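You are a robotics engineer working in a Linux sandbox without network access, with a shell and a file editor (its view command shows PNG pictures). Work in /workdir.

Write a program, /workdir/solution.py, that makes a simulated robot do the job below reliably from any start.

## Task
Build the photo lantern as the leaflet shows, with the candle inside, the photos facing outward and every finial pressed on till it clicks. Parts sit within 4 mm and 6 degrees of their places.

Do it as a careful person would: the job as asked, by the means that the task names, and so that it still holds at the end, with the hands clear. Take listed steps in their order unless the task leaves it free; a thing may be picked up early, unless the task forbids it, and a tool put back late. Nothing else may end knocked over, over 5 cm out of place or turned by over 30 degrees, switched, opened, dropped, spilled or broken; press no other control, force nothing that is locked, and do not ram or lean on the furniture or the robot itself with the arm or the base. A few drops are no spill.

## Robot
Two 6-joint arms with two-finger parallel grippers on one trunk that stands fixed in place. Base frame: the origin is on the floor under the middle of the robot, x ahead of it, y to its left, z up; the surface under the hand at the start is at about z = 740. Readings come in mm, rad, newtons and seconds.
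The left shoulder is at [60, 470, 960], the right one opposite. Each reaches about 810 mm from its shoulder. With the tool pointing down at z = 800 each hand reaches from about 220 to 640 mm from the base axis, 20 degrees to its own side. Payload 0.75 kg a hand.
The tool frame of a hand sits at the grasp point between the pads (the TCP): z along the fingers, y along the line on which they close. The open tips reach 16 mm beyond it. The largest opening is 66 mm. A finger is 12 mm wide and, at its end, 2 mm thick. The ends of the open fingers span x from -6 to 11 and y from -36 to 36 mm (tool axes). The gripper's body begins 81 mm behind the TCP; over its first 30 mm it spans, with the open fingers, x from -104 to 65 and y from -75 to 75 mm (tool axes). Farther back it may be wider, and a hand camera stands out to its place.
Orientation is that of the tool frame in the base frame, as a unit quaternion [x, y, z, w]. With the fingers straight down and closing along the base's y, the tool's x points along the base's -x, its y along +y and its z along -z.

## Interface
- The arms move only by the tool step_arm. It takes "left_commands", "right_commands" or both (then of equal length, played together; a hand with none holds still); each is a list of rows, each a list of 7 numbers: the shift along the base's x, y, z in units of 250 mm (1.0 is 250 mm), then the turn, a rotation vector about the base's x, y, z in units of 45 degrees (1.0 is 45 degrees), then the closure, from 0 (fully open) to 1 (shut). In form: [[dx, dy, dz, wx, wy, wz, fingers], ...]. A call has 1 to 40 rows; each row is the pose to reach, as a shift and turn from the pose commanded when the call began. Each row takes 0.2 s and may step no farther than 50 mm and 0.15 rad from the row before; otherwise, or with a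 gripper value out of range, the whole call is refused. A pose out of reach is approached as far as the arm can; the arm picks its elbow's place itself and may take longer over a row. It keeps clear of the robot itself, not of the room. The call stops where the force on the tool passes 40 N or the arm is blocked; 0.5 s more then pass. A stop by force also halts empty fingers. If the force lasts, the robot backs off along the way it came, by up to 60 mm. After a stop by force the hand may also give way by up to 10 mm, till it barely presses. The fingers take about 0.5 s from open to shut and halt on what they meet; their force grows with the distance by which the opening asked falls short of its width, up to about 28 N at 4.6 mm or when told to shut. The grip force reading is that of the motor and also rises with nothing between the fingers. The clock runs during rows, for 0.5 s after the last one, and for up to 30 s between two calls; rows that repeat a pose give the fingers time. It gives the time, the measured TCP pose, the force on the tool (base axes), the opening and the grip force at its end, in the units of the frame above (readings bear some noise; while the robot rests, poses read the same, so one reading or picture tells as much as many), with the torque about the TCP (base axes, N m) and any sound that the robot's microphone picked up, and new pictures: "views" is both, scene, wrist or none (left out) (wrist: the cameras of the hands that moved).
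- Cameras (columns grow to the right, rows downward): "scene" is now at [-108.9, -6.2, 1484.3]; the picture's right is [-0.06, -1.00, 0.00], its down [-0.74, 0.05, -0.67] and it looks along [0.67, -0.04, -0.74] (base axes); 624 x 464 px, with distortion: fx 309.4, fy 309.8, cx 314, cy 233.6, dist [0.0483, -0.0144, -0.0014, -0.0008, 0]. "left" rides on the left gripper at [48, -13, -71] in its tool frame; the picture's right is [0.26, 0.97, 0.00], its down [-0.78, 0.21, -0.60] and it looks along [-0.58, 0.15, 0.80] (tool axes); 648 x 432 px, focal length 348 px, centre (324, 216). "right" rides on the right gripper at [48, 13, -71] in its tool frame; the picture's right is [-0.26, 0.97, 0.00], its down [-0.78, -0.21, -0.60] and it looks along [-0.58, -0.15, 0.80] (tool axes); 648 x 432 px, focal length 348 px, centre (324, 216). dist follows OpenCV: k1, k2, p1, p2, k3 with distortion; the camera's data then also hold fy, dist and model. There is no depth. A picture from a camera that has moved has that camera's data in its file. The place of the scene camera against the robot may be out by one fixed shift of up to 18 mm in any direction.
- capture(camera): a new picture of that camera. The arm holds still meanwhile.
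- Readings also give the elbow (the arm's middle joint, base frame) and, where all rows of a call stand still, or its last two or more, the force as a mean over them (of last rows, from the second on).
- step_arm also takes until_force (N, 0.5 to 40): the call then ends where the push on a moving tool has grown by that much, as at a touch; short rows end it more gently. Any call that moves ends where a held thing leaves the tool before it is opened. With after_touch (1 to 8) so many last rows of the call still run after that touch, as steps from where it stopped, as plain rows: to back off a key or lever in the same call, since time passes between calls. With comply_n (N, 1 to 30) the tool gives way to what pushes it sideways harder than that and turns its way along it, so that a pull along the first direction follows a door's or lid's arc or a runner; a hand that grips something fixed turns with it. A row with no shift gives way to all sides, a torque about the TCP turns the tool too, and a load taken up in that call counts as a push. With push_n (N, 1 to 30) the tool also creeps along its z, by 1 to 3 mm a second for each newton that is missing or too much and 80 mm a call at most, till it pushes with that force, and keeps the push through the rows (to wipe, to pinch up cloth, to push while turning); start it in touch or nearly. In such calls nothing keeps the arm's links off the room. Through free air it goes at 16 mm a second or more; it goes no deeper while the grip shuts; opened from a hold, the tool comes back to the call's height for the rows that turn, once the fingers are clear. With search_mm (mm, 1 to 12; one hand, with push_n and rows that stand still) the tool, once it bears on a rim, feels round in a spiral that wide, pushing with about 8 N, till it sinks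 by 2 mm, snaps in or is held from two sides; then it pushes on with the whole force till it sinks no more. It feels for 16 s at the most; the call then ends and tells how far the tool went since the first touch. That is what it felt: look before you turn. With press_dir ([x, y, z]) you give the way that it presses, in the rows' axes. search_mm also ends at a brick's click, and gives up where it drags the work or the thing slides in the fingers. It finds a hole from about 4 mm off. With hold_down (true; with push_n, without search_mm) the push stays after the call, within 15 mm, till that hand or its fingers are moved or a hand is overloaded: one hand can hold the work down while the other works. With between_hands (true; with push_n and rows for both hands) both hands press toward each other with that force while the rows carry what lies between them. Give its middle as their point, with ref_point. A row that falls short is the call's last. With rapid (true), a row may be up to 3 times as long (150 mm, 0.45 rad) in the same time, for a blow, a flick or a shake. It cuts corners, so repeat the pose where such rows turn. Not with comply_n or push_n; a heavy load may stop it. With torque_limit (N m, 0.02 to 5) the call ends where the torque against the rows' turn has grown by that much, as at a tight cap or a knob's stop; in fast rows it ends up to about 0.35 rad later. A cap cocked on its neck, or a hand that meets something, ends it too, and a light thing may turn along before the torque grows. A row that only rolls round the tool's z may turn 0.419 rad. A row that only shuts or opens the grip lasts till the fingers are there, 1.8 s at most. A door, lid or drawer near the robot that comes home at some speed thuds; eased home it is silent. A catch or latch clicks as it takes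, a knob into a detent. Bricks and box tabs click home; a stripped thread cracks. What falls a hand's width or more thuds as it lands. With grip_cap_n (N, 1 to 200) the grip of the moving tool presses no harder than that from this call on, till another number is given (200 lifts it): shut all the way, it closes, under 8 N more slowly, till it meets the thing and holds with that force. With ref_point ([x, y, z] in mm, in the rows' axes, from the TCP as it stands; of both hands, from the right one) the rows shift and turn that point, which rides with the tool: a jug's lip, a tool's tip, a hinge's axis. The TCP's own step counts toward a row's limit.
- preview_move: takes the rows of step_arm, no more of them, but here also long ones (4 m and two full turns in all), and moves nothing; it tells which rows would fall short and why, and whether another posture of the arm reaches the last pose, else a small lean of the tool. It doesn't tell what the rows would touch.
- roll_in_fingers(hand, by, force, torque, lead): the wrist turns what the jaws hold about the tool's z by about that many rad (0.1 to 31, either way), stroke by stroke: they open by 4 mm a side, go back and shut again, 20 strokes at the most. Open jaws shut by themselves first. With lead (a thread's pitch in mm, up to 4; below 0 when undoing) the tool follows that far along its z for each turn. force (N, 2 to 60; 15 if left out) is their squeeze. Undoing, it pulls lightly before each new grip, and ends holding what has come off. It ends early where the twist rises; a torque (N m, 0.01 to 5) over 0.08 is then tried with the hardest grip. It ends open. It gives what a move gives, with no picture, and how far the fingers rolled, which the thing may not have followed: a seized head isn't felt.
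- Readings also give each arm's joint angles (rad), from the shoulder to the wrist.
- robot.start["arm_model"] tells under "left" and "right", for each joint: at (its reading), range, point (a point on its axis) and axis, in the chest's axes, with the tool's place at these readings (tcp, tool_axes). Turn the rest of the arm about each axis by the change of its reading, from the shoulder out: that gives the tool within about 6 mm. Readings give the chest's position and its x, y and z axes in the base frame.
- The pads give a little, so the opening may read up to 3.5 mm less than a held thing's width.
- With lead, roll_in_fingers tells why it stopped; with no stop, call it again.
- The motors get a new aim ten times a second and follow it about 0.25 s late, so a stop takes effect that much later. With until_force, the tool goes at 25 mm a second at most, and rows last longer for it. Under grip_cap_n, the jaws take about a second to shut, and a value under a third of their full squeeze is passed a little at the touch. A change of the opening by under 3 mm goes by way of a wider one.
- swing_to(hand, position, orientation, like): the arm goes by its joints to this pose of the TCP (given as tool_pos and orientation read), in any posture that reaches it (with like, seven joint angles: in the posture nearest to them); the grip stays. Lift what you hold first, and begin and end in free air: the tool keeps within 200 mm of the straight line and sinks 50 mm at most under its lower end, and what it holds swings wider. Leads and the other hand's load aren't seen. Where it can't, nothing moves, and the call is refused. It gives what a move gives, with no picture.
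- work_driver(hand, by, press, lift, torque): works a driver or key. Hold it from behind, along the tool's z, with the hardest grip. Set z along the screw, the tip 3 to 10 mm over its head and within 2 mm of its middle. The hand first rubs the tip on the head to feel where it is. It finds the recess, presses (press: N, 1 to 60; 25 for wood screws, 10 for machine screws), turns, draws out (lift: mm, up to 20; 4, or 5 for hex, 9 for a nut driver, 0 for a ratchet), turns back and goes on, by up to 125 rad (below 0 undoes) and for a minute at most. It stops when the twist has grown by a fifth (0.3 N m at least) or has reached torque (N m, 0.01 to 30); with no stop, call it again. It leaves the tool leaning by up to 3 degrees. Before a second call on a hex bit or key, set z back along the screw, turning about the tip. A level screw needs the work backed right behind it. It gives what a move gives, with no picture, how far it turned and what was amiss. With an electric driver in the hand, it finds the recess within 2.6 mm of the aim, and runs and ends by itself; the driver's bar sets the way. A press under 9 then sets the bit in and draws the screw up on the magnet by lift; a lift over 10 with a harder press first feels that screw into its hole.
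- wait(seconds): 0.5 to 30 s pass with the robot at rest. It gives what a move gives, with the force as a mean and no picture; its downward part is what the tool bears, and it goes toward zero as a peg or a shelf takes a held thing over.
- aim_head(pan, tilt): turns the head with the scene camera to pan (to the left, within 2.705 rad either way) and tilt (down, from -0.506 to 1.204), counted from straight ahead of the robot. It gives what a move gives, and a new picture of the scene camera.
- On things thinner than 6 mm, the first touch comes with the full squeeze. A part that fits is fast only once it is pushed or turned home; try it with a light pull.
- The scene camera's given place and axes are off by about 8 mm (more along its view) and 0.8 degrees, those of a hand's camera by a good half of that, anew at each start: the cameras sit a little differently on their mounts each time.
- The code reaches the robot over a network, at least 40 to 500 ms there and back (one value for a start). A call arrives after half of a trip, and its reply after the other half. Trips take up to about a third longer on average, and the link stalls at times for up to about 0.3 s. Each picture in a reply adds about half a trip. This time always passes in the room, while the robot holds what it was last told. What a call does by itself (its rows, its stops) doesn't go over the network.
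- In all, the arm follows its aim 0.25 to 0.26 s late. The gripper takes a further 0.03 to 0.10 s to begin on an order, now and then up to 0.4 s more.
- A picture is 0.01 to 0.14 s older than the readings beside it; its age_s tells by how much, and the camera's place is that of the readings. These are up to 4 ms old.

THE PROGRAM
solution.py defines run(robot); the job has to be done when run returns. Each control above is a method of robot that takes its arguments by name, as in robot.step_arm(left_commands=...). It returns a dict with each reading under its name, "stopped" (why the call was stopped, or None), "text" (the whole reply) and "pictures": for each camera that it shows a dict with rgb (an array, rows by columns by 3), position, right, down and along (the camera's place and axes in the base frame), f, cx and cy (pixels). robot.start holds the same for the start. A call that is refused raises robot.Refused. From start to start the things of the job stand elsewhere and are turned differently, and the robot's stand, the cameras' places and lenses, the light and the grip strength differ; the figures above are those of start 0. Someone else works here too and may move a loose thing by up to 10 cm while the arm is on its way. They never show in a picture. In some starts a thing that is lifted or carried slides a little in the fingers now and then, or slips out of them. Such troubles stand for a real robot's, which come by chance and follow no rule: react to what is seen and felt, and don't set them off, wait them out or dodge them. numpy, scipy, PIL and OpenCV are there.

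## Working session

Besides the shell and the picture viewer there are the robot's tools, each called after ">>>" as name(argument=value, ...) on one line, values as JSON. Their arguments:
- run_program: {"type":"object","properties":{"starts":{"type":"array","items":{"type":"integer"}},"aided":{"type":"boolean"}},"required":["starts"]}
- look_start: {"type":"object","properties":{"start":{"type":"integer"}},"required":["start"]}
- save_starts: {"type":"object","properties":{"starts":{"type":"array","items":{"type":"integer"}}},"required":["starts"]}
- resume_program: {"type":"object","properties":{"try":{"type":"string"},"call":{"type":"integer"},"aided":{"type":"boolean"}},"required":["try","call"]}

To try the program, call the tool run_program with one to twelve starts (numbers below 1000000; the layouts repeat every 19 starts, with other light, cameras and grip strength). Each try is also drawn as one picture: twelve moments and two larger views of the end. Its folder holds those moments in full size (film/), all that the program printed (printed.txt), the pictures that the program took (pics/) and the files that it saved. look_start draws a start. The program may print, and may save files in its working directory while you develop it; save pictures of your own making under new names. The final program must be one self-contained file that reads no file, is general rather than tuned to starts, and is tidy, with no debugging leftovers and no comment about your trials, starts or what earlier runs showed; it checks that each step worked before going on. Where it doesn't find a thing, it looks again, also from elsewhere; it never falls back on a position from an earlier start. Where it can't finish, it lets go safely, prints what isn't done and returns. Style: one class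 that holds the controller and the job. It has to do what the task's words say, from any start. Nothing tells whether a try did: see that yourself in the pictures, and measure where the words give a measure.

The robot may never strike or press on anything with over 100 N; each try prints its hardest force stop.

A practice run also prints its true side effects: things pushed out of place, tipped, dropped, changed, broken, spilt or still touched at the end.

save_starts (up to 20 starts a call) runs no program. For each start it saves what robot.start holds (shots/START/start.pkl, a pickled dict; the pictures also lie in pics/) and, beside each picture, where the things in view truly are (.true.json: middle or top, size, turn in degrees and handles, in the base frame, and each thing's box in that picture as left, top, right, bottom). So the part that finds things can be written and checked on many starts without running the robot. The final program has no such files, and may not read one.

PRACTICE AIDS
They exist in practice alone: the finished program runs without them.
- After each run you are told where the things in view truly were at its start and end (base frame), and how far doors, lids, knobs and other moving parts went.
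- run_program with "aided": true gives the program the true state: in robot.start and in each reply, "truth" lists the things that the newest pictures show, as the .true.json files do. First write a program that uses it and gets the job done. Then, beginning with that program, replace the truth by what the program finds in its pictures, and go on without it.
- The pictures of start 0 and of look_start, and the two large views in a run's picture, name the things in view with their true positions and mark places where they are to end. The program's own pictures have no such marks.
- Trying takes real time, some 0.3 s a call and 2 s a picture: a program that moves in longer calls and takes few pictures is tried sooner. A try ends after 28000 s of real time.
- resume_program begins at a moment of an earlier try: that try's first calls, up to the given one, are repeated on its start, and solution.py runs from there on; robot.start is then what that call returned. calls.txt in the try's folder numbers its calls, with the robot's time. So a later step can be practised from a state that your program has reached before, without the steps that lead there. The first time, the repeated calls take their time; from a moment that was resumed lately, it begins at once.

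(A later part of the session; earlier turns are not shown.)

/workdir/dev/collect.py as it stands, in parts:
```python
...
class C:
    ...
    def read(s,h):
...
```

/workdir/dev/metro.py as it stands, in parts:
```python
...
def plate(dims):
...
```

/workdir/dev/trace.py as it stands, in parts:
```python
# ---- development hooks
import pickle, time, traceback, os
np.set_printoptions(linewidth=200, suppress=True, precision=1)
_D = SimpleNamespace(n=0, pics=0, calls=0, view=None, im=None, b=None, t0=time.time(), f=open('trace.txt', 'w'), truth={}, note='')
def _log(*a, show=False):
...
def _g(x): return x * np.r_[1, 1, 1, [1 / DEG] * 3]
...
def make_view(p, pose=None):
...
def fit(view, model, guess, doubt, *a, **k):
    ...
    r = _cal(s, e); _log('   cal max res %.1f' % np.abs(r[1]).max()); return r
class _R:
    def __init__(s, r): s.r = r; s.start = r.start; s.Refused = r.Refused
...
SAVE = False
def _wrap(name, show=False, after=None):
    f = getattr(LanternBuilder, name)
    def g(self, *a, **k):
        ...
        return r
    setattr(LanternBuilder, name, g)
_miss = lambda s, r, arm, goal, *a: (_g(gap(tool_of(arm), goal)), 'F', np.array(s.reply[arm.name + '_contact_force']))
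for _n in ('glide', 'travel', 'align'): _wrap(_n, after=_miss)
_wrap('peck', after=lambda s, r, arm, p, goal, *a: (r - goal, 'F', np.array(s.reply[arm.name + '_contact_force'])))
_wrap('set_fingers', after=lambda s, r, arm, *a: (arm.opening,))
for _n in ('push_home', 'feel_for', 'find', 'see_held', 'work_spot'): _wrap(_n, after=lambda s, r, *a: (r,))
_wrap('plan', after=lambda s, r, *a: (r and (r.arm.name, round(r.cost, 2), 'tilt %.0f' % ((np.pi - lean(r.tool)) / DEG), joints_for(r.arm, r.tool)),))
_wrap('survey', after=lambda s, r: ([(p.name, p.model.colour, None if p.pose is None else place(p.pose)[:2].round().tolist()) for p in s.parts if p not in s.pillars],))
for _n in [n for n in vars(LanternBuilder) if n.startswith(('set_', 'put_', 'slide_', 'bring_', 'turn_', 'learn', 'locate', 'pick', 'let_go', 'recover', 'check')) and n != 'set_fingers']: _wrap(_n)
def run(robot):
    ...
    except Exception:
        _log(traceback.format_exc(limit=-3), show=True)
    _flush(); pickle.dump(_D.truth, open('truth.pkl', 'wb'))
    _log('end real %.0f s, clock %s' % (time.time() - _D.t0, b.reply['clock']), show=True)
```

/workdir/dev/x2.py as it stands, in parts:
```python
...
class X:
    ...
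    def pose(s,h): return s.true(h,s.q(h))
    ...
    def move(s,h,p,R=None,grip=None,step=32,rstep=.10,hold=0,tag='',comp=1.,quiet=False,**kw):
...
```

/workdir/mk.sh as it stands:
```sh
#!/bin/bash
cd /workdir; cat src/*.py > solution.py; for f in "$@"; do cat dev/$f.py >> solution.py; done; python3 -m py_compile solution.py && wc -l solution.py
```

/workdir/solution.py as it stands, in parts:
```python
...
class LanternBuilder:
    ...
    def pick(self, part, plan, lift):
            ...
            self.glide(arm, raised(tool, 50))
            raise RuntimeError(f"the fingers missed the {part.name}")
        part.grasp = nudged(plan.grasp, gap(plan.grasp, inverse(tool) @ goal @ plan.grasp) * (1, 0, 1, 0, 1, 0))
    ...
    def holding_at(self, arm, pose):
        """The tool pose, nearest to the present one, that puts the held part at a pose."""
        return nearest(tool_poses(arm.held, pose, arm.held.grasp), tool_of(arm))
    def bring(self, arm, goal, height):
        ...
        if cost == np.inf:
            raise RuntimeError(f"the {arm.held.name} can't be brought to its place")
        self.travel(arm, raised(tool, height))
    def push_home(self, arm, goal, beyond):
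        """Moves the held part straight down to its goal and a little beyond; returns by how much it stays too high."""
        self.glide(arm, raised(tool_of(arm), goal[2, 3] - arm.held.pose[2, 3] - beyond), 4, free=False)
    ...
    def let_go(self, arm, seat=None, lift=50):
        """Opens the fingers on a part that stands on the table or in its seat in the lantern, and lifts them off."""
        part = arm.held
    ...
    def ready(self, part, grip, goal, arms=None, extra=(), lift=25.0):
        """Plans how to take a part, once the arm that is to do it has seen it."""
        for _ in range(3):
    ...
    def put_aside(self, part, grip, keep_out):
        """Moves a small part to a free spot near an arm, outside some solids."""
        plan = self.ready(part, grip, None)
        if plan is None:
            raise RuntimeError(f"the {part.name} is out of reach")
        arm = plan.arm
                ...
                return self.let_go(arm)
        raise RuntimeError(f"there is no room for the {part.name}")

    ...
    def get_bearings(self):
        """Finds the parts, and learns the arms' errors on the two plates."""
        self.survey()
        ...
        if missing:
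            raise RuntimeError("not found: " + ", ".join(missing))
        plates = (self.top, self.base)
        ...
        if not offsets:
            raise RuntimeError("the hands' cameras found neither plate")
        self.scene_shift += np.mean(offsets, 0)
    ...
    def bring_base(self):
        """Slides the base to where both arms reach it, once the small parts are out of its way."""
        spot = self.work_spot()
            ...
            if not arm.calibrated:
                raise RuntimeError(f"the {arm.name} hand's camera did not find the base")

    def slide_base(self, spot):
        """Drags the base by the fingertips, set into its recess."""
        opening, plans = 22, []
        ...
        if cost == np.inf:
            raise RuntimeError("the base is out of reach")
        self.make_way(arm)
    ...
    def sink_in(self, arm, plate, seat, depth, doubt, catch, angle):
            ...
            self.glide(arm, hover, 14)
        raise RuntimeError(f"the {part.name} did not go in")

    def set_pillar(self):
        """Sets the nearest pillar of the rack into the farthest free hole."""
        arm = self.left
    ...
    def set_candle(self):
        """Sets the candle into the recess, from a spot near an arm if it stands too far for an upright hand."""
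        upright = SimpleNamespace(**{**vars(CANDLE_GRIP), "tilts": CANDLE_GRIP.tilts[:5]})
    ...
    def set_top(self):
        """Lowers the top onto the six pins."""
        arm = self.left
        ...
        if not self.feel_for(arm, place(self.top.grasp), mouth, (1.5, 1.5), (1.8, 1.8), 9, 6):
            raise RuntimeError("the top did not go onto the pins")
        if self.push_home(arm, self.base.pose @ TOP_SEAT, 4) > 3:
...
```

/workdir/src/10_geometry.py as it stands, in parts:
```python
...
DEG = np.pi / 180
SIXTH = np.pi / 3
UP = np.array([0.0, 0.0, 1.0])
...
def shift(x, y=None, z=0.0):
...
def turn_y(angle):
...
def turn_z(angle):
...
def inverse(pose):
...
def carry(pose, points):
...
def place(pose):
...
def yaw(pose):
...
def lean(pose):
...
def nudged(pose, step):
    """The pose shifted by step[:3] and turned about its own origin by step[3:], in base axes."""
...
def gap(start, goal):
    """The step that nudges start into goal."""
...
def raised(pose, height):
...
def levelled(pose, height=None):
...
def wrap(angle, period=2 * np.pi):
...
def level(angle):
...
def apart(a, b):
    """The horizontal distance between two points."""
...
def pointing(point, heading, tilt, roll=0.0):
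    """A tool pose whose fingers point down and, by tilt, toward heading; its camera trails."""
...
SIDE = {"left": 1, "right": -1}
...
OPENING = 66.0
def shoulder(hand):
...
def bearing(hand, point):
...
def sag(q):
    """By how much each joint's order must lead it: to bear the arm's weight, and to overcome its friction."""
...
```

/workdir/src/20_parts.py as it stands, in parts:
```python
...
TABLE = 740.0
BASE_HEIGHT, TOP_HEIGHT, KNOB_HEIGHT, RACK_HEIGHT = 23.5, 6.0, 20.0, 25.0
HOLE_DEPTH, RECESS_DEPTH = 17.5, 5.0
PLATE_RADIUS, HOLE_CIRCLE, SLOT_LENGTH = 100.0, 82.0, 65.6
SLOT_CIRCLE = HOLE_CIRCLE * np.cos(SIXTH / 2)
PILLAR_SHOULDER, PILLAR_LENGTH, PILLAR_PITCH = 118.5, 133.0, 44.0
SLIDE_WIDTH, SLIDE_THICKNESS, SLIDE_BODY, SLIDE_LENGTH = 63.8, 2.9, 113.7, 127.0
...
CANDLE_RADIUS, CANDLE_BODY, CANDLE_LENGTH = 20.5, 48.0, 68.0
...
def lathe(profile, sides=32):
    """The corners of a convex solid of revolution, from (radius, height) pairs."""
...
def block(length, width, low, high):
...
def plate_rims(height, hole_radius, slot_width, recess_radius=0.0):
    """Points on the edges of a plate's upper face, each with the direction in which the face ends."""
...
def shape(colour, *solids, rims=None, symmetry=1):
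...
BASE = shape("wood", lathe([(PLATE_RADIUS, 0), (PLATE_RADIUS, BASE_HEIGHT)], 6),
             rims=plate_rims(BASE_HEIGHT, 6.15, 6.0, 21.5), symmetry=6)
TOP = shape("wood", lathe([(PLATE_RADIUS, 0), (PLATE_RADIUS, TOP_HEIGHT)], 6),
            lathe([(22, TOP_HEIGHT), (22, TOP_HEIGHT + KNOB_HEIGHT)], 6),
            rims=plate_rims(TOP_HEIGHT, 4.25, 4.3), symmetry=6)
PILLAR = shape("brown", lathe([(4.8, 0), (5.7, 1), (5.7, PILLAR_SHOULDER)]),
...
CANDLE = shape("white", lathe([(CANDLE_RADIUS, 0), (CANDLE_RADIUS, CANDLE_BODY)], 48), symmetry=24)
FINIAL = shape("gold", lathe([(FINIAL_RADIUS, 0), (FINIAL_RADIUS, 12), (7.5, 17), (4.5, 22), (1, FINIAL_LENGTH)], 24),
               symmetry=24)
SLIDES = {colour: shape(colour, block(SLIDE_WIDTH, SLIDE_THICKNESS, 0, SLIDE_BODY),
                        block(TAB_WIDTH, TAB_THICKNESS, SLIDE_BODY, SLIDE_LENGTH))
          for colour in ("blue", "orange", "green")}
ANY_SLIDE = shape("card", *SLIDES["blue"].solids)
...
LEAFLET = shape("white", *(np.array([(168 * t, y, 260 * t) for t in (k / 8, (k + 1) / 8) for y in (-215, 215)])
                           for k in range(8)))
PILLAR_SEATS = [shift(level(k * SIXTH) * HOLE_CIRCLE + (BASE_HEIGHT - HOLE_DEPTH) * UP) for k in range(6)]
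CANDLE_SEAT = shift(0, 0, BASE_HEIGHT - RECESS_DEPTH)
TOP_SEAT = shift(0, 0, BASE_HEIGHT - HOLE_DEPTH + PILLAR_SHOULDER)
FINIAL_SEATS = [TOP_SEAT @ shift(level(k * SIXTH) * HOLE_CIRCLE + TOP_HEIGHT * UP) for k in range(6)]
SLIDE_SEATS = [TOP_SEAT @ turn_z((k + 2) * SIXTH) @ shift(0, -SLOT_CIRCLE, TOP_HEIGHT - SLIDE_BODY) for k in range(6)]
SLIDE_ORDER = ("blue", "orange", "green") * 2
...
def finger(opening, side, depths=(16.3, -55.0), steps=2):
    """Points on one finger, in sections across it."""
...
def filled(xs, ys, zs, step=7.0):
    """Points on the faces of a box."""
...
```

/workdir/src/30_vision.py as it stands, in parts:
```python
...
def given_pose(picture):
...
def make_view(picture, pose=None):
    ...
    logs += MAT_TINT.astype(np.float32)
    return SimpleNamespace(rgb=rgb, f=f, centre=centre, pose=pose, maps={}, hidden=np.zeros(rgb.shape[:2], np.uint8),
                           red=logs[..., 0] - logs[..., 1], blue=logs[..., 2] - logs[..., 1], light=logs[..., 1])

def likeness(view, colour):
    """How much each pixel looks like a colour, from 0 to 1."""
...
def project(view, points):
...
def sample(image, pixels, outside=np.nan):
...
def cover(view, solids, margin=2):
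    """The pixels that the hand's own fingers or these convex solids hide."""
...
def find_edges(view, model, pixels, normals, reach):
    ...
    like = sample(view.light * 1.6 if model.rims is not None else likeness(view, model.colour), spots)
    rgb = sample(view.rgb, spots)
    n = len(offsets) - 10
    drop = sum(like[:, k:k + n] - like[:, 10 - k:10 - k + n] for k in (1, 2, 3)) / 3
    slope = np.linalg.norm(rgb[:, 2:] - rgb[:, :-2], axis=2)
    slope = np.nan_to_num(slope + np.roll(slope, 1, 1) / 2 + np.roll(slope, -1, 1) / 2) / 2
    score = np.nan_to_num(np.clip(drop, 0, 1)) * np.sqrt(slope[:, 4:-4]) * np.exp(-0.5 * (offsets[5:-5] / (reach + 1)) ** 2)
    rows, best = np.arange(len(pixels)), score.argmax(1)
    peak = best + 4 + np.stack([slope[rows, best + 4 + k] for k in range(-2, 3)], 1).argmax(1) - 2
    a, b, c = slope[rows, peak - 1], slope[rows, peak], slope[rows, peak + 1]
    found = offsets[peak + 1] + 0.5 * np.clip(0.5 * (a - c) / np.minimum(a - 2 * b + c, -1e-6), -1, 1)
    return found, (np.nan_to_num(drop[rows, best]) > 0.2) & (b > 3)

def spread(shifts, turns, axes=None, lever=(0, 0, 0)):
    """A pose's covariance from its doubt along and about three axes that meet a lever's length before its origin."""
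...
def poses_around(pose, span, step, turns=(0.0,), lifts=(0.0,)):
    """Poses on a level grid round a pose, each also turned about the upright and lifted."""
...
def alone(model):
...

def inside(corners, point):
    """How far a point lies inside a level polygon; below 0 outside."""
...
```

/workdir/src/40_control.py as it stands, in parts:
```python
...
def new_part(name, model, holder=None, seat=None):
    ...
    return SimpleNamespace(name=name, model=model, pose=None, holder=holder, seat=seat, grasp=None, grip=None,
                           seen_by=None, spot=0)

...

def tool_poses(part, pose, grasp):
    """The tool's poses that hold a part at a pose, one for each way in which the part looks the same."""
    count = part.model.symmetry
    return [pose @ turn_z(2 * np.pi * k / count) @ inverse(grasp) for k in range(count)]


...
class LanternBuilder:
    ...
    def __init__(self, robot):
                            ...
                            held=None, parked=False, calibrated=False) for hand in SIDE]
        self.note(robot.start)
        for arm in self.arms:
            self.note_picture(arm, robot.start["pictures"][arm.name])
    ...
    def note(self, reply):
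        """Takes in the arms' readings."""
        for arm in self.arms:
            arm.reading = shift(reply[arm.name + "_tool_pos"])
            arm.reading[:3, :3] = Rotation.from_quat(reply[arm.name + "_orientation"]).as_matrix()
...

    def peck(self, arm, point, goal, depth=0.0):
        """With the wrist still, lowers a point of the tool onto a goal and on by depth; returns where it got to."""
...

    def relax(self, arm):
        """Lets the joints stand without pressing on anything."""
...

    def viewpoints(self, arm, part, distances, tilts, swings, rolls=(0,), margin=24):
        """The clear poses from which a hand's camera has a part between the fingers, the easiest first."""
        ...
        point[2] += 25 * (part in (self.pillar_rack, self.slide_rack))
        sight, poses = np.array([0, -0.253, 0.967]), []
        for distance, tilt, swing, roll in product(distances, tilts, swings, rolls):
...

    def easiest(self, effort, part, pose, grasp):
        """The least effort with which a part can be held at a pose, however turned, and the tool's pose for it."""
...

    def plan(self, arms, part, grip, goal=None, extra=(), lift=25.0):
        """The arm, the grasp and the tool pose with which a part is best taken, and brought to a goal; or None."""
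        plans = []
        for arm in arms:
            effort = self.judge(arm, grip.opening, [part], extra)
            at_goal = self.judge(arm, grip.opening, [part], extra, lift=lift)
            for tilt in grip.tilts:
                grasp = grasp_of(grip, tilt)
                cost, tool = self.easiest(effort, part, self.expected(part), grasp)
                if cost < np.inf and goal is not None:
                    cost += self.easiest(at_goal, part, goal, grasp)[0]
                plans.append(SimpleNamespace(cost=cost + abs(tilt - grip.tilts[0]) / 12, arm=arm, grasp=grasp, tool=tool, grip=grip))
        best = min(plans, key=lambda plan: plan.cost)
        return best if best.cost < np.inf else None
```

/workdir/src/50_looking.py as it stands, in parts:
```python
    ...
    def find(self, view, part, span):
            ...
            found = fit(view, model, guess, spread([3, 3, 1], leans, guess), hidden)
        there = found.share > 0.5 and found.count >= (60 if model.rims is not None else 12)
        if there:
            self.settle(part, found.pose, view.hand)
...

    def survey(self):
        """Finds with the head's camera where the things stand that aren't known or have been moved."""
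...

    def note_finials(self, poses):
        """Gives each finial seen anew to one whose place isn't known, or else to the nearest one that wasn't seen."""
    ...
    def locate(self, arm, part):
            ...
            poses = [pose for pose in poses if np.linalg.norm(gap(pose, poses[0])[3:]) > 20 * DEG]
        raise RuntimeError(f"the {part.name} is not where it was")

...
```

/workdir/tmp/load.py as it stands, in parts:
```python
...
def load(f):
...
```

```bash
cd /workdir && for s in 20 22 27 28; do echo == $s; grep -v "mean force" runs/013_start$s/trace.txt | grep -A200 "bring_base" | grep -v "^  \|^Runtime" | cut -c1-170 | awk 'NR<=9'; done; grep survey runs/013_start2[0128]/trace.txt | cut -c1-900
```

```text
== 20
[59/21] bring_base
[59/21] work_spot -> [388.  28. 740.]
[59/21] put_aside finial 1 . .
[59/21] plan . finial 1 . . . 25.0 -> ('right', np.float64(0.3), 'tilt 20', array([ 1.1,  1.1,  0.8, -0. ,  0.9,  0.1]))
[59/21] locate right finial 1
[60/21] travel left [ 300.  470. 1080.] -> [-1.2  2.1  0.2 -0.1  0.3  0.3] F [ 7.  -2.   3.8]
[61/21] set_fingers right 66.0 -> 65.7
[62/21] travel right [333.4  81.2 831.7] -> [ 1.   0.2 -1.2  0.1 -0.1  0.6] F [-3.3 -7.8  1.6]
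[63/22]    fit gold share 0.98 n 45 [-0.6  0.6  0.5  0.  -0.   0. ] at [360.1 115.7 740.5]
== 22
[62/21] bring_base
[62/21] work_spot -> [380.  20. 740.]
[62/21] put_aside candle . .
[62/21] plan . candle . . . 25.0 -> ('left', np.float64(0.03), 'tilt 5', array([-0.9,  0.6,  1.6, -0. ,  0.8,  0.1]))
[62/21] locate left candle
[63/21] set_fingers left 66.0 -> 66.3
[64/21] travel left [348.  113.3 851.3] -> [-0.6  1.1 -0.6 -0.2 -0.   0.2] F [  7.3 -10.   -2.1]
[65/22]    fit white share 1.00 n 118 [ 0.4  0.6 -0.7  0.  -0.1 -0. ] at [364.9  94.1 739.3]
[65/22] find . candle 36 -> True
== 27
[61/21] bring_base
[61/21] work_spot -> [388.  28. 740.]
[61/21] plan . candle . . . -> ('left', np.float64(2.57), 'tilt 22', array([-0.5,  1.1,  0.7, -0.3,  1.3,  1.4]))
[61/21] plan . finial 2 . . . -> None
[61/21] put_aside finial 2 . .
[61/21] plan . finial 2 . . . 25.0 -> ('right', np.float64(0.59), 'tilt 20', array([ 0.9,  0.8,  1.4, -0.4,  0.7,  1.2]))
[61/21] locate right finial 2
[62/21] travel left [ 300.  470. 1080.] -> [-0.4  1.2  1.3 -0.1  0.2  0.5] F [ 5.9 -1.1  3. ]
[63/21] set_fingers right 66.0 -> 65.9
== 28
[57/21] bring_base
[57/21] work_spot -> [388.  20. 740.]
[57/21] put_aside candle . .
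[57/21] plan . candle . . . 25.0 -> ('right', np.float64(0.09), 'tilt 5', array([ 1. ,  0.7,  1.4, -0.1,  0.9, -0. ]))
[57/21] locate right candle
[58/21] travel left [ 300.  470. 1080.] -> [-1.3  1.  -0.3 -0.1  0.2  0.4] F [ 6.4 -1.2  3.7]
[59/21] set_fingers right 66.0 -> 66.4
[60/21] travel right [320.9 -59.  855.9] -> [-1.2  0.7 -1.  -0.1 -0.3  0.6] F [-3.4 -8.6  1.1]
[61/22]    fit white share 0.98 n 118 [-0.1 -0.6 -0.4  0.1 -0.   0. ] at [331.1 -37.4 739.6]
runs/013_start20/trace.txt:[4/2] survey -> [('base', 'wood', [546.0, 81.0]), ('top', 'wood', [404.0, 496.0]), ('candle', 'white', [476.0, 270.0]), ('leaflet', 'white', [732.0, 190.0]), ('pillar rack', 'rack', [595.0, 382.0]), ('slide rack', 'rack', [529.0, -227.0]), ('slide 1', 'orange', [499.0, -134.0]), ('slide 2', 'blue', [492.0, -224.0]), ('slide 3', 'orange', [484.0, -313.0]), ('slide 4', 'blue', [575.0, -141.0]), ('slide 5', 'green', [567.0, -230.0]), ('slide 6', 'green', [559.0, -320.0]), ('finial 1', 'gold', [361.0, 104.0]), ('finial 2', 'gold', [357.0, 183.0]), ('finial 3', 'gold', [380.0, -92.0]), ('finial 4', 'gold', [303.0, -215.0]), ('finial 5', 'gold', [361.0, -341.0]), ('finial 6', 'gold', [450.0, -416.0])]
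runs/013_start21/trace.txt:[4/2] survey -> [('base', 'wood', [511.0, 13.0]), ('top', 'wood', [317.0, 286.0]), ('candle', 'white', None), ('leaflet', 'white', [669.0, -43.0]), ('pillar rack', 'rack', [494.0, 328.0]), ('slide rack', 'rack', [420.0, -238.0]), ('slide 1', 'orange', [382.0, -148.0]), ('slide 2', 'blue', [382.0, -238.0]), ('slide 3', 'orange', [382.0, -328.0]), ('slide 4', 'blue', [458.0, -148.0]), ('slide 5', 'green', [458.0, -238.0]), ('slide 6', 'green', [458.0, -328.0]), ('finial 1', 'gold', [291.0, -323.0]), ('finial 2', 'gold', [343.0, -67.0]), ('finial 3', 'gold', [256.0, -421.0]), ('finial 4', 'gold', [317.0, -386.0]), ('finial 5', 'gold', [287.0, 55.0]), ('finial 6', 'gold', [529.0, -211.0])]
runs/013_start22/trace.txt:[4/2] survey -> [('base', 'wood', [444.0, -55.0]), ('top', 'wood', [364.0, 344.0]), ('candle', 'white', [372.0, 94.0]), ('leaflet', 'white', [661.0, -20.0]), ('pillar rack', 'rack', [573.0, 191.0]), ('slide rack', 'rack', [433.0, -309.0]), ('slide 1', 'orange', [411.0, -214.0]), ('slide 2', 'blue', [395.0, -302.0]), ('slide 3', 'orange', [380.0, -391.0]), ('slide 4', 'blue', [486.0, -227.0]), ('slide 5', 'green', [470.0, -316.0]), ('slide 6', 'green', [455.0, -404.0]), ('finial 1', 'gold', [291.0, -204.0]), ('finial 2', 'gold', [287.0, -302.0]), ('finial 3', 'gold', [309.0, -498.0]), ('finial 4', 'gold', [579.0, -150.0]), ('finial 5', 'gold', [517.0, 151.0]), ('finial 6', 'gold', None)]
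runs/013_start28/trace.txt:[4/2] survey -> [('base', 'wood', [570.0, -8.0]), ('top', 'wood', [412.0, 403.0]), ('candle', 'white', [351.0, -45.0]), ('leaflet', 'white', [759.0, 86.0]), ('pillar rack', 'rack', [626.0, 274.0]), ('slide rack', 'rack', [503.0, -306.0]), ('slide 1', 'orange', [465.0, -216.0]), ('slide 2', 'blue', [465.0, -306.0]), ('slide 3', 'orange', [465.0, -396.0]), ('slide 4', 'blue', [541.0, -216.0]), ('slide 5', 'green', [541.0, -306.0]), ('slide 6', 'green', [541.0, -396.0]), ('finial 1', 'gold', [328.0, -144.0]), ('finial 2', 'gold', [374.0, -145.0]), ('finial 3', 'gold', [379.0, -256.0]), ('finial 4', 'gold', [362.0, -458.0]), ('finial 5', 'gold', [456.0, -475.0]), ('finial 6', 'gold', [388.0, 85.0])]
```

```bash
cd /workdir && grep -v "mean force" runs/013_start28/trace.txt | grep -A200 "bring_base" | cut -c1-170 | sed -n 9,18p;  grep -v "mean force" runs/013_start19/trace.txt | grep -A200 "bring_base" | cut -c1-170 | grep -v "travel\|cal max\|set_fingers"
```

```text
[61/22]    fit white share 0.98 n 118 [-0.1 -0.6 -0.4  0.1 -0.   0. ] at [331.1 -37.4 739.6]
[61/22] find . candle 36 -> True
[61/22] plan . candle . . . 25.0 -> ('left', np.float64(0.06), 'tilt 5', array([-1.1,  0.9,  1. , -0.1,  1.2, -0. ]))
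[61/22] locate left candle
[62/22] travel right [ 300. -470. 1080.] -> [ 1.9 -1.4  0.9 -0.1 -0.1 -0.5] F [4.5 1.3 1.4]
[63/22] set_fingers left 66.0 -> 66.0
[64/22] travel left [317.4 -20.  852. ] -> [ 1.2 -1.2 -0.1  0.2 -0.2 -0.4] F [-7.2 14.   0.2]
[65/23]    fit white share 1.00 n 119 [ 0.3 -0.6  0.8 -0.1 -0.   0. ] at [331.5 -40.  740.8]
[65/23] find . candle 36 -> True
[65/23] plan . candle . . . 25.0 -> ('left', np.float64(0.08), 'tilt 5', array([-1.1,  1. ,  0.9, -0.1,  1.2, -0. ]))
[60/21] bring_base
[60/21] work_spot -> [388.  20. 740.]
[60/21] slide_base [388.  20. 740.]
[64/22]    fit wood share 0.67 n 114 [-0.1  0.7 -0.2  0.1  0.1 -0.2] at [529.2 -55.8 739.8]
[64/22] find . base 15 -> True
[65/22] glide right [527.7 -57.  788. ] 20 -> [ 0.6 -0.4 -1.1 -0.   0.3 -0.1] F [1.8 0.8 3.3]
[66/22] glide right [527.7 -57.  774. ] 4 -> [-0.3  0.3 -0.3  0.1  0.1 -0.4] F [-13.7 -12.1   3.8]
[67/22] glide right [381.1  21.7 774. ] 10 -> [-13.5   7.5  -3.3   0.1   0.5   1. ] F [11.   9.7 -3.1]
[68/22] glide right [386.4  18.9 777. ] 10 -> [-7.   4.6 -0.7  0.1  0.3  0.6] F [ 8.7  8.7 -4.8]
[69/22] glide right [393.4  14.3 837.6] 14 -> [ 2.4 -0.2  1.8  0.1 -0.3 -0.5] F [-0.4  0.1 -6.2]
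[69/22] locate right base
[72/23]    fit wood share 0.69 n 205 [15.6 -7.9 -1.  -0.2 -0.1  0.6] at [403.6  12.1 739. ]
[72/23] find . base 36 -> True
[72/23] slide_base [388.  20. 740.]
[76/24]    fit wood share 0.99 n 156 [1.1 1.  0.  0.  0.1 0.1] at [404.7  13.1 740. ]
[76/24] find . base 15 -> True
[77/24] glide left [406.5  10.6 788. ] 20 -> [ 1.2 -0.1 -0.5  0.1 -0.1  0.1] F [ 3.3 -4.4  2.6]
[78/24] glide left [406.5  10.6 774. ] 4 -> [ 0.5  0.3 -1.5 -0.1  0.   0. ] F [-8.6 11.6  1.7]
[79/24] glide left [384.2  19.9 774. ] 10 -> [-5.9 -2.  -4.   0.3  0.5 -0.6] F [ 12.  -11.9  -3.3]
[80/24] glide left [389.8  17.6 777. ] 10 -> [-0.2 -0.8 -0.6 -0.1  0.  -0.3] F [-9.8 13.5  1. ]
[81/24] glide left [390.   18.3 837.6] 14 -> [ 0.1  0.4 -1.1 -0.  -0.1  0.3] F [ 5.1 -5.1 -4.8]
[81/24] locate left base
[84/25]    fit wood share 0.99 n 285 [ 7.7 -4.   0.1 -0.   0.1 -0.8] at [395.7  16.  740.1]
[84/25] find . base 36 -> True
[84/25] learn_arm left base 4
[87/26]    fit wood share 1.00 n 259 [-0.1  0.2  0.1 -0.2  0.2  0.1] at [395.7  16.2 740.1]
[91/27]    fit wood share 0.99 n 259 [-0.  -0.3 -0.1 -0.2  0.  -0. ] at [395.7  15.9 739.9]
[94/28]    fit wood share 1.00 n 270 [-0.3  0.4  0.2 -0.2 -0.   0. ] at [395.5  16.4 740.2]
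[96/29]    fit wood share 1.00 n 279 [ 0.3 -0.2  0.3 -0.1  0.   0.2] at [395.7  16.2 740.3]
[96/29] learn_arm right base 4
[101/30]    fit wood share 0.69 n 192 [-0.8 -1.1 -1.  -0.4 -0.4 -0.2] at [394.8  15.  739. ]
[101/30]    fit wood share 0.21 n 54 [-18.8 -13.3  -0.4  -0.7  -0.8  -0.5] at [376.9   2.9 739.6]
[101/30]    fit wood share 0.20 n 65 [  1.9  16.  -16.5  -4.2   2.   -0.1] at [397.6  32.2 723.5]
[101/30]    fit wood share 0.25 n 63 [ -6.7 -17.3  20.6  -0.7   0.4   0. ] at [388.9  -1.1 760.6]
[101/30]    fit wood share 0.22 n 72 [-11.1  23.  -22.2  -3.4   1.9   0. ] at [384.6  39.1 717.8]
[104/31]    fit wood share 0.71 n 207 [ 0.3 -0.1 -0.8 -0.5 -0.1  0.1] at [397.1  15.3 739.2]
[106/32]    fit wood share 0.70 n 226 [ 0.3 -0.7 -0.8 -0.2 -0.1 -0.1] at [397.4  14.6 739.2]
[106/32]    fit wood share 0.28 n 77 [-17.8  -9.7   7.4  -0.3  -3.   -0.2] at [379.3   5.6 747.4]
[106/32]    fit wood share 0.28 n 99 [16.8  8.8 -8.7 -0.5  4.2 -0.4] at [413.9  24.1 731.3]
[106/32]    fit wood share 0.24 n 65 [-21.9  -9.6  14.9   3.4   0.3   0.6] at [375.3   5.6 754.9]
[106/32]    fit wood share 0.30 n 98 [ 12.2   2.7 -13.6  -2.4  -3.8  -1.6] at [409.3  17.9 726.4]
[108/33]    fit wood share 0.70 n 192 [-0.2  0.5 -0.6 -0.2 -0.1 -0.3] at [397.4  15.8 739.4]
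[108/33]    fit wood share 0.40 n 107 [-2.1 -3.9  3.  -0.5 -1.5 -1.2] at [395.5  11.4 743. ]
[108/33]    fit wood share 0.24 n 79 [  4.8  17.9 -13.   -2.9   2.6  -1.3] at [402.4  33.2 727. ]
[108/33]    fit wood share 0.27 n 68 [ -8.9 -19.4  18.8  -0.4   0.4   0.4] at [388.7  -4.1 758.8]
[108/33]    fit wood share 0.20 n 65 [ -4.8  18.1 -11.9  -4.1  -1.5   1.4] at [392.8  33.3 728.1]
[108/33] set_pillar
[108/33] plan . pillar 1 . [470.6 -20.7 746. ] . 45 -> ('left', np.float64(1.6), 'tilt 18', array([-0.1,  0.5,  1.7, -0.3,  0.7,  0.9]))
[108/33] pick pillar 1 . 35
[113/34]    fit brown share 0.75 n 108 [-2.4  1.5  0.5 -0.   0.   0. ] at [532.6 369.1 746.5]
[113/34] find . pillar 1 10 -> True
[114/34] glide left [533.4 368.3 837.1] 14 -> [-0.7 -0.3 -0.2 -0.3 -0.  -0.1] F [ 1.7 -1.1  3.4]
[114/34] align left [533.4 368.3 837.1] 1.8 0.020943951023931952 2 -> [-0.7 -0.3 -0.2 -0.3 -0.  -0.1] F [ 1.7 -1.1  3.4]
[117/34] glide left [533.8 368.1 872.2] 10 -> [ 1.2 -0.6  1.8  0.1 -0.1 -0.4] F [ 0.1 -0.1 -5.7]
[120/35]    fit brown share 0.74 n 130 [ 1.  -1.6 -0.8 -1.1 -0.7  0. ] at [467.4 -25.1 777.1]
[120/35] see_held left . -> True
[120/35]    fit wood share 1.00 n 21 [ 0.7  0.6  0.5 -0.  -0.   0.4] at [398.   16.4 740.5]
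[120/35] find . base 6 -> False
[120/35]    fit wood share 1.00 n 21 [ 0.9  0.5  0.3 -0.  -0.   0.4] at [398.1  16.3 740.3]
[120/35] find . base 30 -> False
[120/35] Traceback (most recent call last):
  File "solution.py", line 1405, in g
    r = f(self, *a, **k)
  File "solution.py", line 1298, in set_pillar
    self.sink_in(arm, self.base, seat, HOLE_DEPTH, (0.8, 0.5), (1.0, 1.0), 0.5 * DEG)
    ~~~~~~~~~~~~^^^^^^^^^^^^^^^^^^^^^^^^^^^^^^^^^^^^^^^^^^^^^^^^^^^^^^^^^^^^^^^^^^^^^
  File "solution.py", line 1270, in sink_in
    raise RuntimeError(f"the {plate.name} is not where it was")
RuntimeError: the base is not where it was

[120/35] end real 338 s, clock 323.1
```

```bash
cd /workdir && grep -v "mean force" runs/013_start28/trace.txt | grep -A200 "bring_base" | cut -c1-170 | sed -n 19,28p
```

```text
[65/23] plan . candle . [380. 205. 740.] . -> None
[65/23] plan . candle . [425. 250. 740.] . -> None
[65/23] plan . candle . [425. 205. 740.] . -> None
[65/23] plan . candle . [440. 205. 740.] . -> None
[65/23] plan . candle . [320. 190. 740.] . -> None
[65/23] plan . candle . [335. 190. 740.] . -> None
[65/23] plan . candle . [485. 205. 740.] . -> None
[65/23] plan . candle . [500. 550. 740.] . -> None
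[65/23] plan . candle . [365. 190. 740.] . -> None
[65/23] plan . candle . [470. 565. 740.] . -> None
```

```bash
cd /workdir && cp -r src tmp/src_013 && python3 - <<'E'
import re
def sub(f, a, b, n=1):
    s=open(f).read(); assert s.count(a)>=1, (f,a); open(f,'w').write(s.replace(a,b) if n==0 else s.replace(a,b,n))
f='src/20_parts.py'
sub(f,'plate_rims(BASE_HEIGHT, 6.15, 6.0, 21.5)','plate_rims(BASE_HEIGHT, 6.05, 5.85, 21.35)')
sub(f,'plate_rims(TOP_HEIGHT, 4.25, 4.3)','plate_rims(TOP_HEIGHT, 4.25, 4.25)')
f='src/30_vision.py'
sub(f,'''    rgb = sample(view.rgb, spots)
''','''    slope, linear = (np.linalg.norm(rgb[:, 2:] - rgb[:, :-2], axis=2) for rgb in (sample(view.rgb, spots), sample(view.linear, spots)))
    slope, linear = (np.nan_to_num(s + np.roll(s, 1, 1) / 2 + np.roll(s, -1, 1) / 2) / 2 for s in (slope, linear))
''')
sub(f,'''    slope = np.linalg.norm(rgb[:, 2:] - rgb[:, :-2], axis=2)
    slope = np.nan_to_num(slope + np.roll(slope, 1, 1) / 2 + np.roll(slope, -1, 1) / 2) / 2
''','')
sub(f,'''    peak = best + 4 + np.stack([slope[rows, best + 4 + k] for k in range(-2, 3)], 1).argmax(1) - 2
    a, b, c = slope[rows, peak - 1], slope[rows, peak], slope[rows, peak + 1]
''','''    peak = best + 4 + np.stack([linear[rows, best + 4 + k] for k in range(-3, 4)], 1).argmax(1) - 3
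    a, b, c = linear[rows, peak - 1], linear[rows, peak], linear[rows, peak + 1]
''')
sub(f,'& (b > 3)','& (slope[rows, peak] > 3)')
sub(f,'''    return SimpleNamespace(rgb=rgb, f=f, centre=centre, pose=pose, maps={}, hidden=np.zeros(rgb.shape[:2], np.uint8),
''','''    return SimpleNamespace(rgb=rgb, linear=255 * (rgb / 255) ** 2.2, f=f, centre=centre, pose=pose, maps={},
                           hidden=np.zeros(rgb.shape[:2], np.uint8),
''')

f='src/40_control.py'
s=open(f).read()
a=s.index('    def peck(self'); b=s.index('    def relax(self')
s=s[:a]+'''    def slopes(self, arm, point, joints):
        """How a point of the tool moves with the three large joints."""
        here = carry(tool_of(arm, joints), point)
        return np.stack([carry(tool_of(arm, joints + 1e-4 * axis), point) - here for axis in np.eye(6)[:3]], 1) / 1e-4

    def land(self, arm, point, goal, swing=0.012):
        """With the wrist still, brings a point of the tool to a goal from above and from one side; returns where it is."""
        joints = arm.joints.copy()
        for _ in range(3):
            slopes = self.slopes(arm, point, joints)
            joints[:3] += np.linalg.solve(slopes, goal - carry(tool_of(arm, joints), point))
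        down = np.linalg.solve(slopes, -UP)
        weight, friction = (share[:3] for share in sag(joints))
        side = 1.0 if swing else np.clip((joints[0] - arm.joints[0]) / 1e-3, -1, 1)
        way = np.r_[side, np.sign(down[1:])]
        rows = [(7, 1, -1)] * 4 + [(6, 0.6, 1), (4.8, 0.33, 1), (3.6, 0.16, 1), (2.4, 0.06, 1), (1.3, 0, 1), (0.5, 0, 1)] + [(0, 0, 1)] * 2
        aims = [np.r_[joints[:3] + weight - down * height - (swing * back, 0, 0) + way * friction * (sign if swing else 1, sign, sign),
                      arm.aim[3:]] for height, back, sign in rows]
        aims[0][0] = aims[1][0] = arm.aim[0]
        if not self.command(arm, aims):
            arm.way[:3] = way
            arm.aim[:3] -= 0.6 * np.clip(joints - arm.joints, -0.008, 0.008)[:3] * (swing > 0, 1, 1)
        return carry(tool_of(arm), point)

    def descend(self, arm, point, depth):
        """Goes on straight down after a landing; returns where the point got to."""
        down = np.r_[np.linalg.solve(self.slopes(arm, point, arm.joints), -UP), 0, 0, 0]
        self.command(arm, [arm.aim + down * sunk_by for sunk_by in np.r_[np.arange(1.0, depth, 1.3), depth, depth]])
        return carry(tool_of(arm), point)

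    def feel_for(self, arm, point, mouth, doubt, catch, depth, tries, swing=0.012):
        """Taps where a hole most likely is till the point sinks in. Doubt and catch go along mouth's x and y."""
        line = np.arange(-8, 8.1, 0.2)
        spots = np.stack(np.meshgrid(line, line), -1)
        chance = np.exp(-0.5 * ((spots / doubt) ** 2).sum(2)) + 0.02 * np.exp(-0.5 * ((spots / doubt / 2.5) ** 2).sum(2))
        for _ in range(tries):
            gain = cv2.GaussianBlur(chance, (0, 0), catch[0] / 0.3, sigmaY=catch[1] / 0.3)
            spot = spots.reshape(-1, 2)[gain.argmax()]
            for least in (0.75, 0.65, 0.5, 0.3, 0.0):
                landing = carry(inverse(mouth), self.land(arm, point, carry(mouth, (*spot, 2.5)), swing))
                if gain.flat[np.linalg.norm(spots - landing[:2], axis=2).argmin()] >= least * gain.max():
                    break
            if carry(inverse(mouth), self.descend(arm, point, landing[2] + depth))[2] < -0.4 * depth:
                return True
            chance *= 1 - 0.85 * np.exp(-(((spots - landing[:2]) / catch) ** 2).sum(2) ** 2)
        return False

'''+s[b:]
open(f,'w').write(s)
sub(f,'''                           seen_by=None, spot=0)''','''                           goal=None, seen_by=None, spot=0)''')
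sub(f,'''        self.note(robot.start)
''','''        self.clicks = 0
        self.note(robot.start)
''')
sub(f,'''        """Takes in the arms' readings."""
''','''        """Takes in the arms' readings."""
        self.clicks += "click" in reply["text"]
''')
s=open(f).read()
a=s.index('    def viewpoints(self'); b=s.index('    def easiest(self')
s=s[:a]+'''    def viewpoints(self, arm, part, distances, tilts, swings, rolls=(0,), margin=24, point=None, extra=()):
        """The clear poses from which a hand's camera has a part between the fingers, the easiest first."""
        effort = self.judge(arm, OPENING, (), extra, (margin, margin + 10), 0)
        others = self.ground(6, self.family(part))
        if point is None:
            point = carry(part.pose, (0, 0, part.model.solids[0][:, 2].max() * (1.0 if part.model.rims is not None else 0.5)))
            point[2] += 25 * (part in (self.pillar_rack, self.slide_rack))
'''+s[s.index("        sight, poses = np.array([0, -0.253"):]
a=s.index('    def plan(self')
s=s[:a]+'''    def plan(self, arms, part, grip, goal=None, extra=(), lift=25.0):
        """The arm, the grasp and the tool pose with which a part is best taken, and brought to a goal; or None.

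        The extra solids stand at the goal or, without one, at the part.
        """
        plans = []
        for arm in arms:
            effort = self.judge(arm, grip.opening, [part], extra if goal is None else ())
            at_goal = self.judge(arm, grip.opening, [part], extra, (1, 8), lift)
            for tilt in grip.tilts:
                grasp = grasp_of(grip, tilt)
                cost, tool = self.easiest(effort, part, self.expected(part), grasp)
                if cost < np.inf and goal is not None:
                    cost += self.easiest(at_goal, part, goal, grasp)[0]
                cost += abs(tilt - grip.tilts[0]) / 12 + 0.5 * ((part.holder or part).seen_by != arm.name)
                plans.append(SimpleNamespace(cost=cost, arm=arm, grasp=grasp, tool=tool, grip=grip))
        best = min(plans, key=lambda plan: plan.cost)
        return best if best.cost < np.inf else None
'''
open(f,'w').write(s)

f='src/50_looking.py'
sub(f,'''        there = found.share > 0.5 and found.count >= (60 if model.rims is not None else 12)
''','''        share, count = (0.5, 12) if model.rims is None else (0.65, 60) if span > 8 else (0.75, 25)
        there = found.share > share and found.count >= count
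''')
s=open(f).read()
a=s.index('    def survey(self'); b=s.index('    def note_finials(self')
s=s[:a]+'''    def note_found(self, part, found, least):
        """Takes the best of some candidates for a part, if its place isn't known or is far from there."""
        if found and found[0][1] > least and part.grasp is None:
            if part.pose is None:
                self.settle(part, found[0][0])
            elif apart(place(part.pose), place(found[0][0])) > 25:
                self.settle(part, nearest(turned_alike(part, found[0][0]), part.pose))

    def spot_small_parts(self, view):
        loose = [part for part in (self.candle, *self.finials) if part.holder is None and part.grasp is None]
        if self.candle in loose:
            self.note_found(self.candle, candidates(view, self.mat, alone(CANDLE), (0.0,), 1, 40, cover(view, self.solids(loose), 0)), 0.25)
        flame = [] if self.candle.pose is None else [carry(self.candle.pose, lathe([(12, 40), (12, CANDLE_LENGTH + 4)]))]
        hidden = cover(view, self.solids([part for part in loose if part is not self.candle]) + flame, 0)
        self.note_finials([pose for pose, score in candidates(view, self.mat, alone(FINIAL), (0.0,), 6, 25, hidden) if score > 0.3])

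    def survey(self):
        """Finds with the head's camera where the things stand that aren't known or have been moved."""
        for arm in self.arms:
            self.park(arm)
        if self.mat is None:
            self.robot.aim_head(pan=0.0, tilt=0.85)
        picture = self.robot.capture(camera="scene")["pictures"]["scene"]
        view = make_view(picture, shift(self.scene_shift) @ given_pose(picture))
        self.mat = mat_outline(view)
        self.note_found(self.leaflet, candidates(view, self.mat, alone(LEAFLET), np.arange(-25, 26, 5) * DEG, 1, 60), 0.15)
        for rack in (self.pillar_rack, self.slide_rack):
            if len(self.family(rack)) > 1:
                self.note_found(rack, candidates(view, self.mat, self.group(rack), np.arange(-135, -44, 6) * DEG, 1, 60), 0.18)
        turns = np.arange(0, 60, 10) * DEG
        if self.top.holder:
            self.note_found(self.base, candidates(view, self.mat, [(TOP, TOP_SEAT)], turns, 1, 150), 0.3)
        else:
            plates = [entry for entry in candidates(view, self.mat, alone(BASE), turns, 2, 150) if entry[1] > 0.25]
            plates.sort(key=lambda entry: -is_thick(view, entry[0]))
            self.note_found(self.base, plates[:1], 0.25)
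            self.note_found(self.top, [best_match(view, alone(TOP), poses_around(pose, 30, 3), None, 1.2) for pose, _ in plates[1:]], 0.25)
        self.spot_small_parts(view)
        for slide in self.slides:
            if slide.model is ANY_SLIDE and slide.pose is not None:
                spots = project(view, carry(slide.pose, filled((-20, 20), (0, 0), (102, 122), 4)))
                slide.model = SLIDES[max(SLIDES, key=lambda colour: sample(likeness(view, colour), spots, 0).mean())]

    def search(self, part):
        """Looks for a small part that the head can't see, with the hands' cameras from all over the table."""
        for x, y in product((600, 400), (330, -330, 110, -110, 550, -550)):
            arm, point = self.left if y > 0 else self.right, np.array([x, y, TABLE])
            poses = self.viewpoints(arm, self.leaflet, (330, 380), (0, 10, 20), (0, 25, -25), point=point)
            if poses and part.pose is None:
                self.make_way(arm)
                self.travel(arm, poses[0])
                self.spot_small_parts(self.snap(arm))
        if part.pose is None:
            raise RuntimeError(f"the {part.name} is nowhere to be seen")

'''+s[b:]
open(f,'w').write(s)
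f='src/40_control.py'
sub(f,'''def tool_poses(part, pose, grasp):
    """The tool's poses that hold a part at a pose, one for each way in which the part looks the same."""
    count = part.model.symmetry
    return [pose @ turn_z(2 * np.pi * k / count) @ inverse(grasp) for k in range(count)]
''','''def turned_alike(part, pose):
    """The poses in which a part looks as it does in this one."""
    return [pose @ turn_z(2 * np.pi * k / part.model.symmetry) for k in range(part.model.symmetry)]


def tool_poses(part, pose, grasp):
    return [alike @ inverse(grasp) for alike in turned_alike(part, pose)]
''')
E
cat > src/60_job.py <<'E'

    # ------------------------------------------------------------ handling

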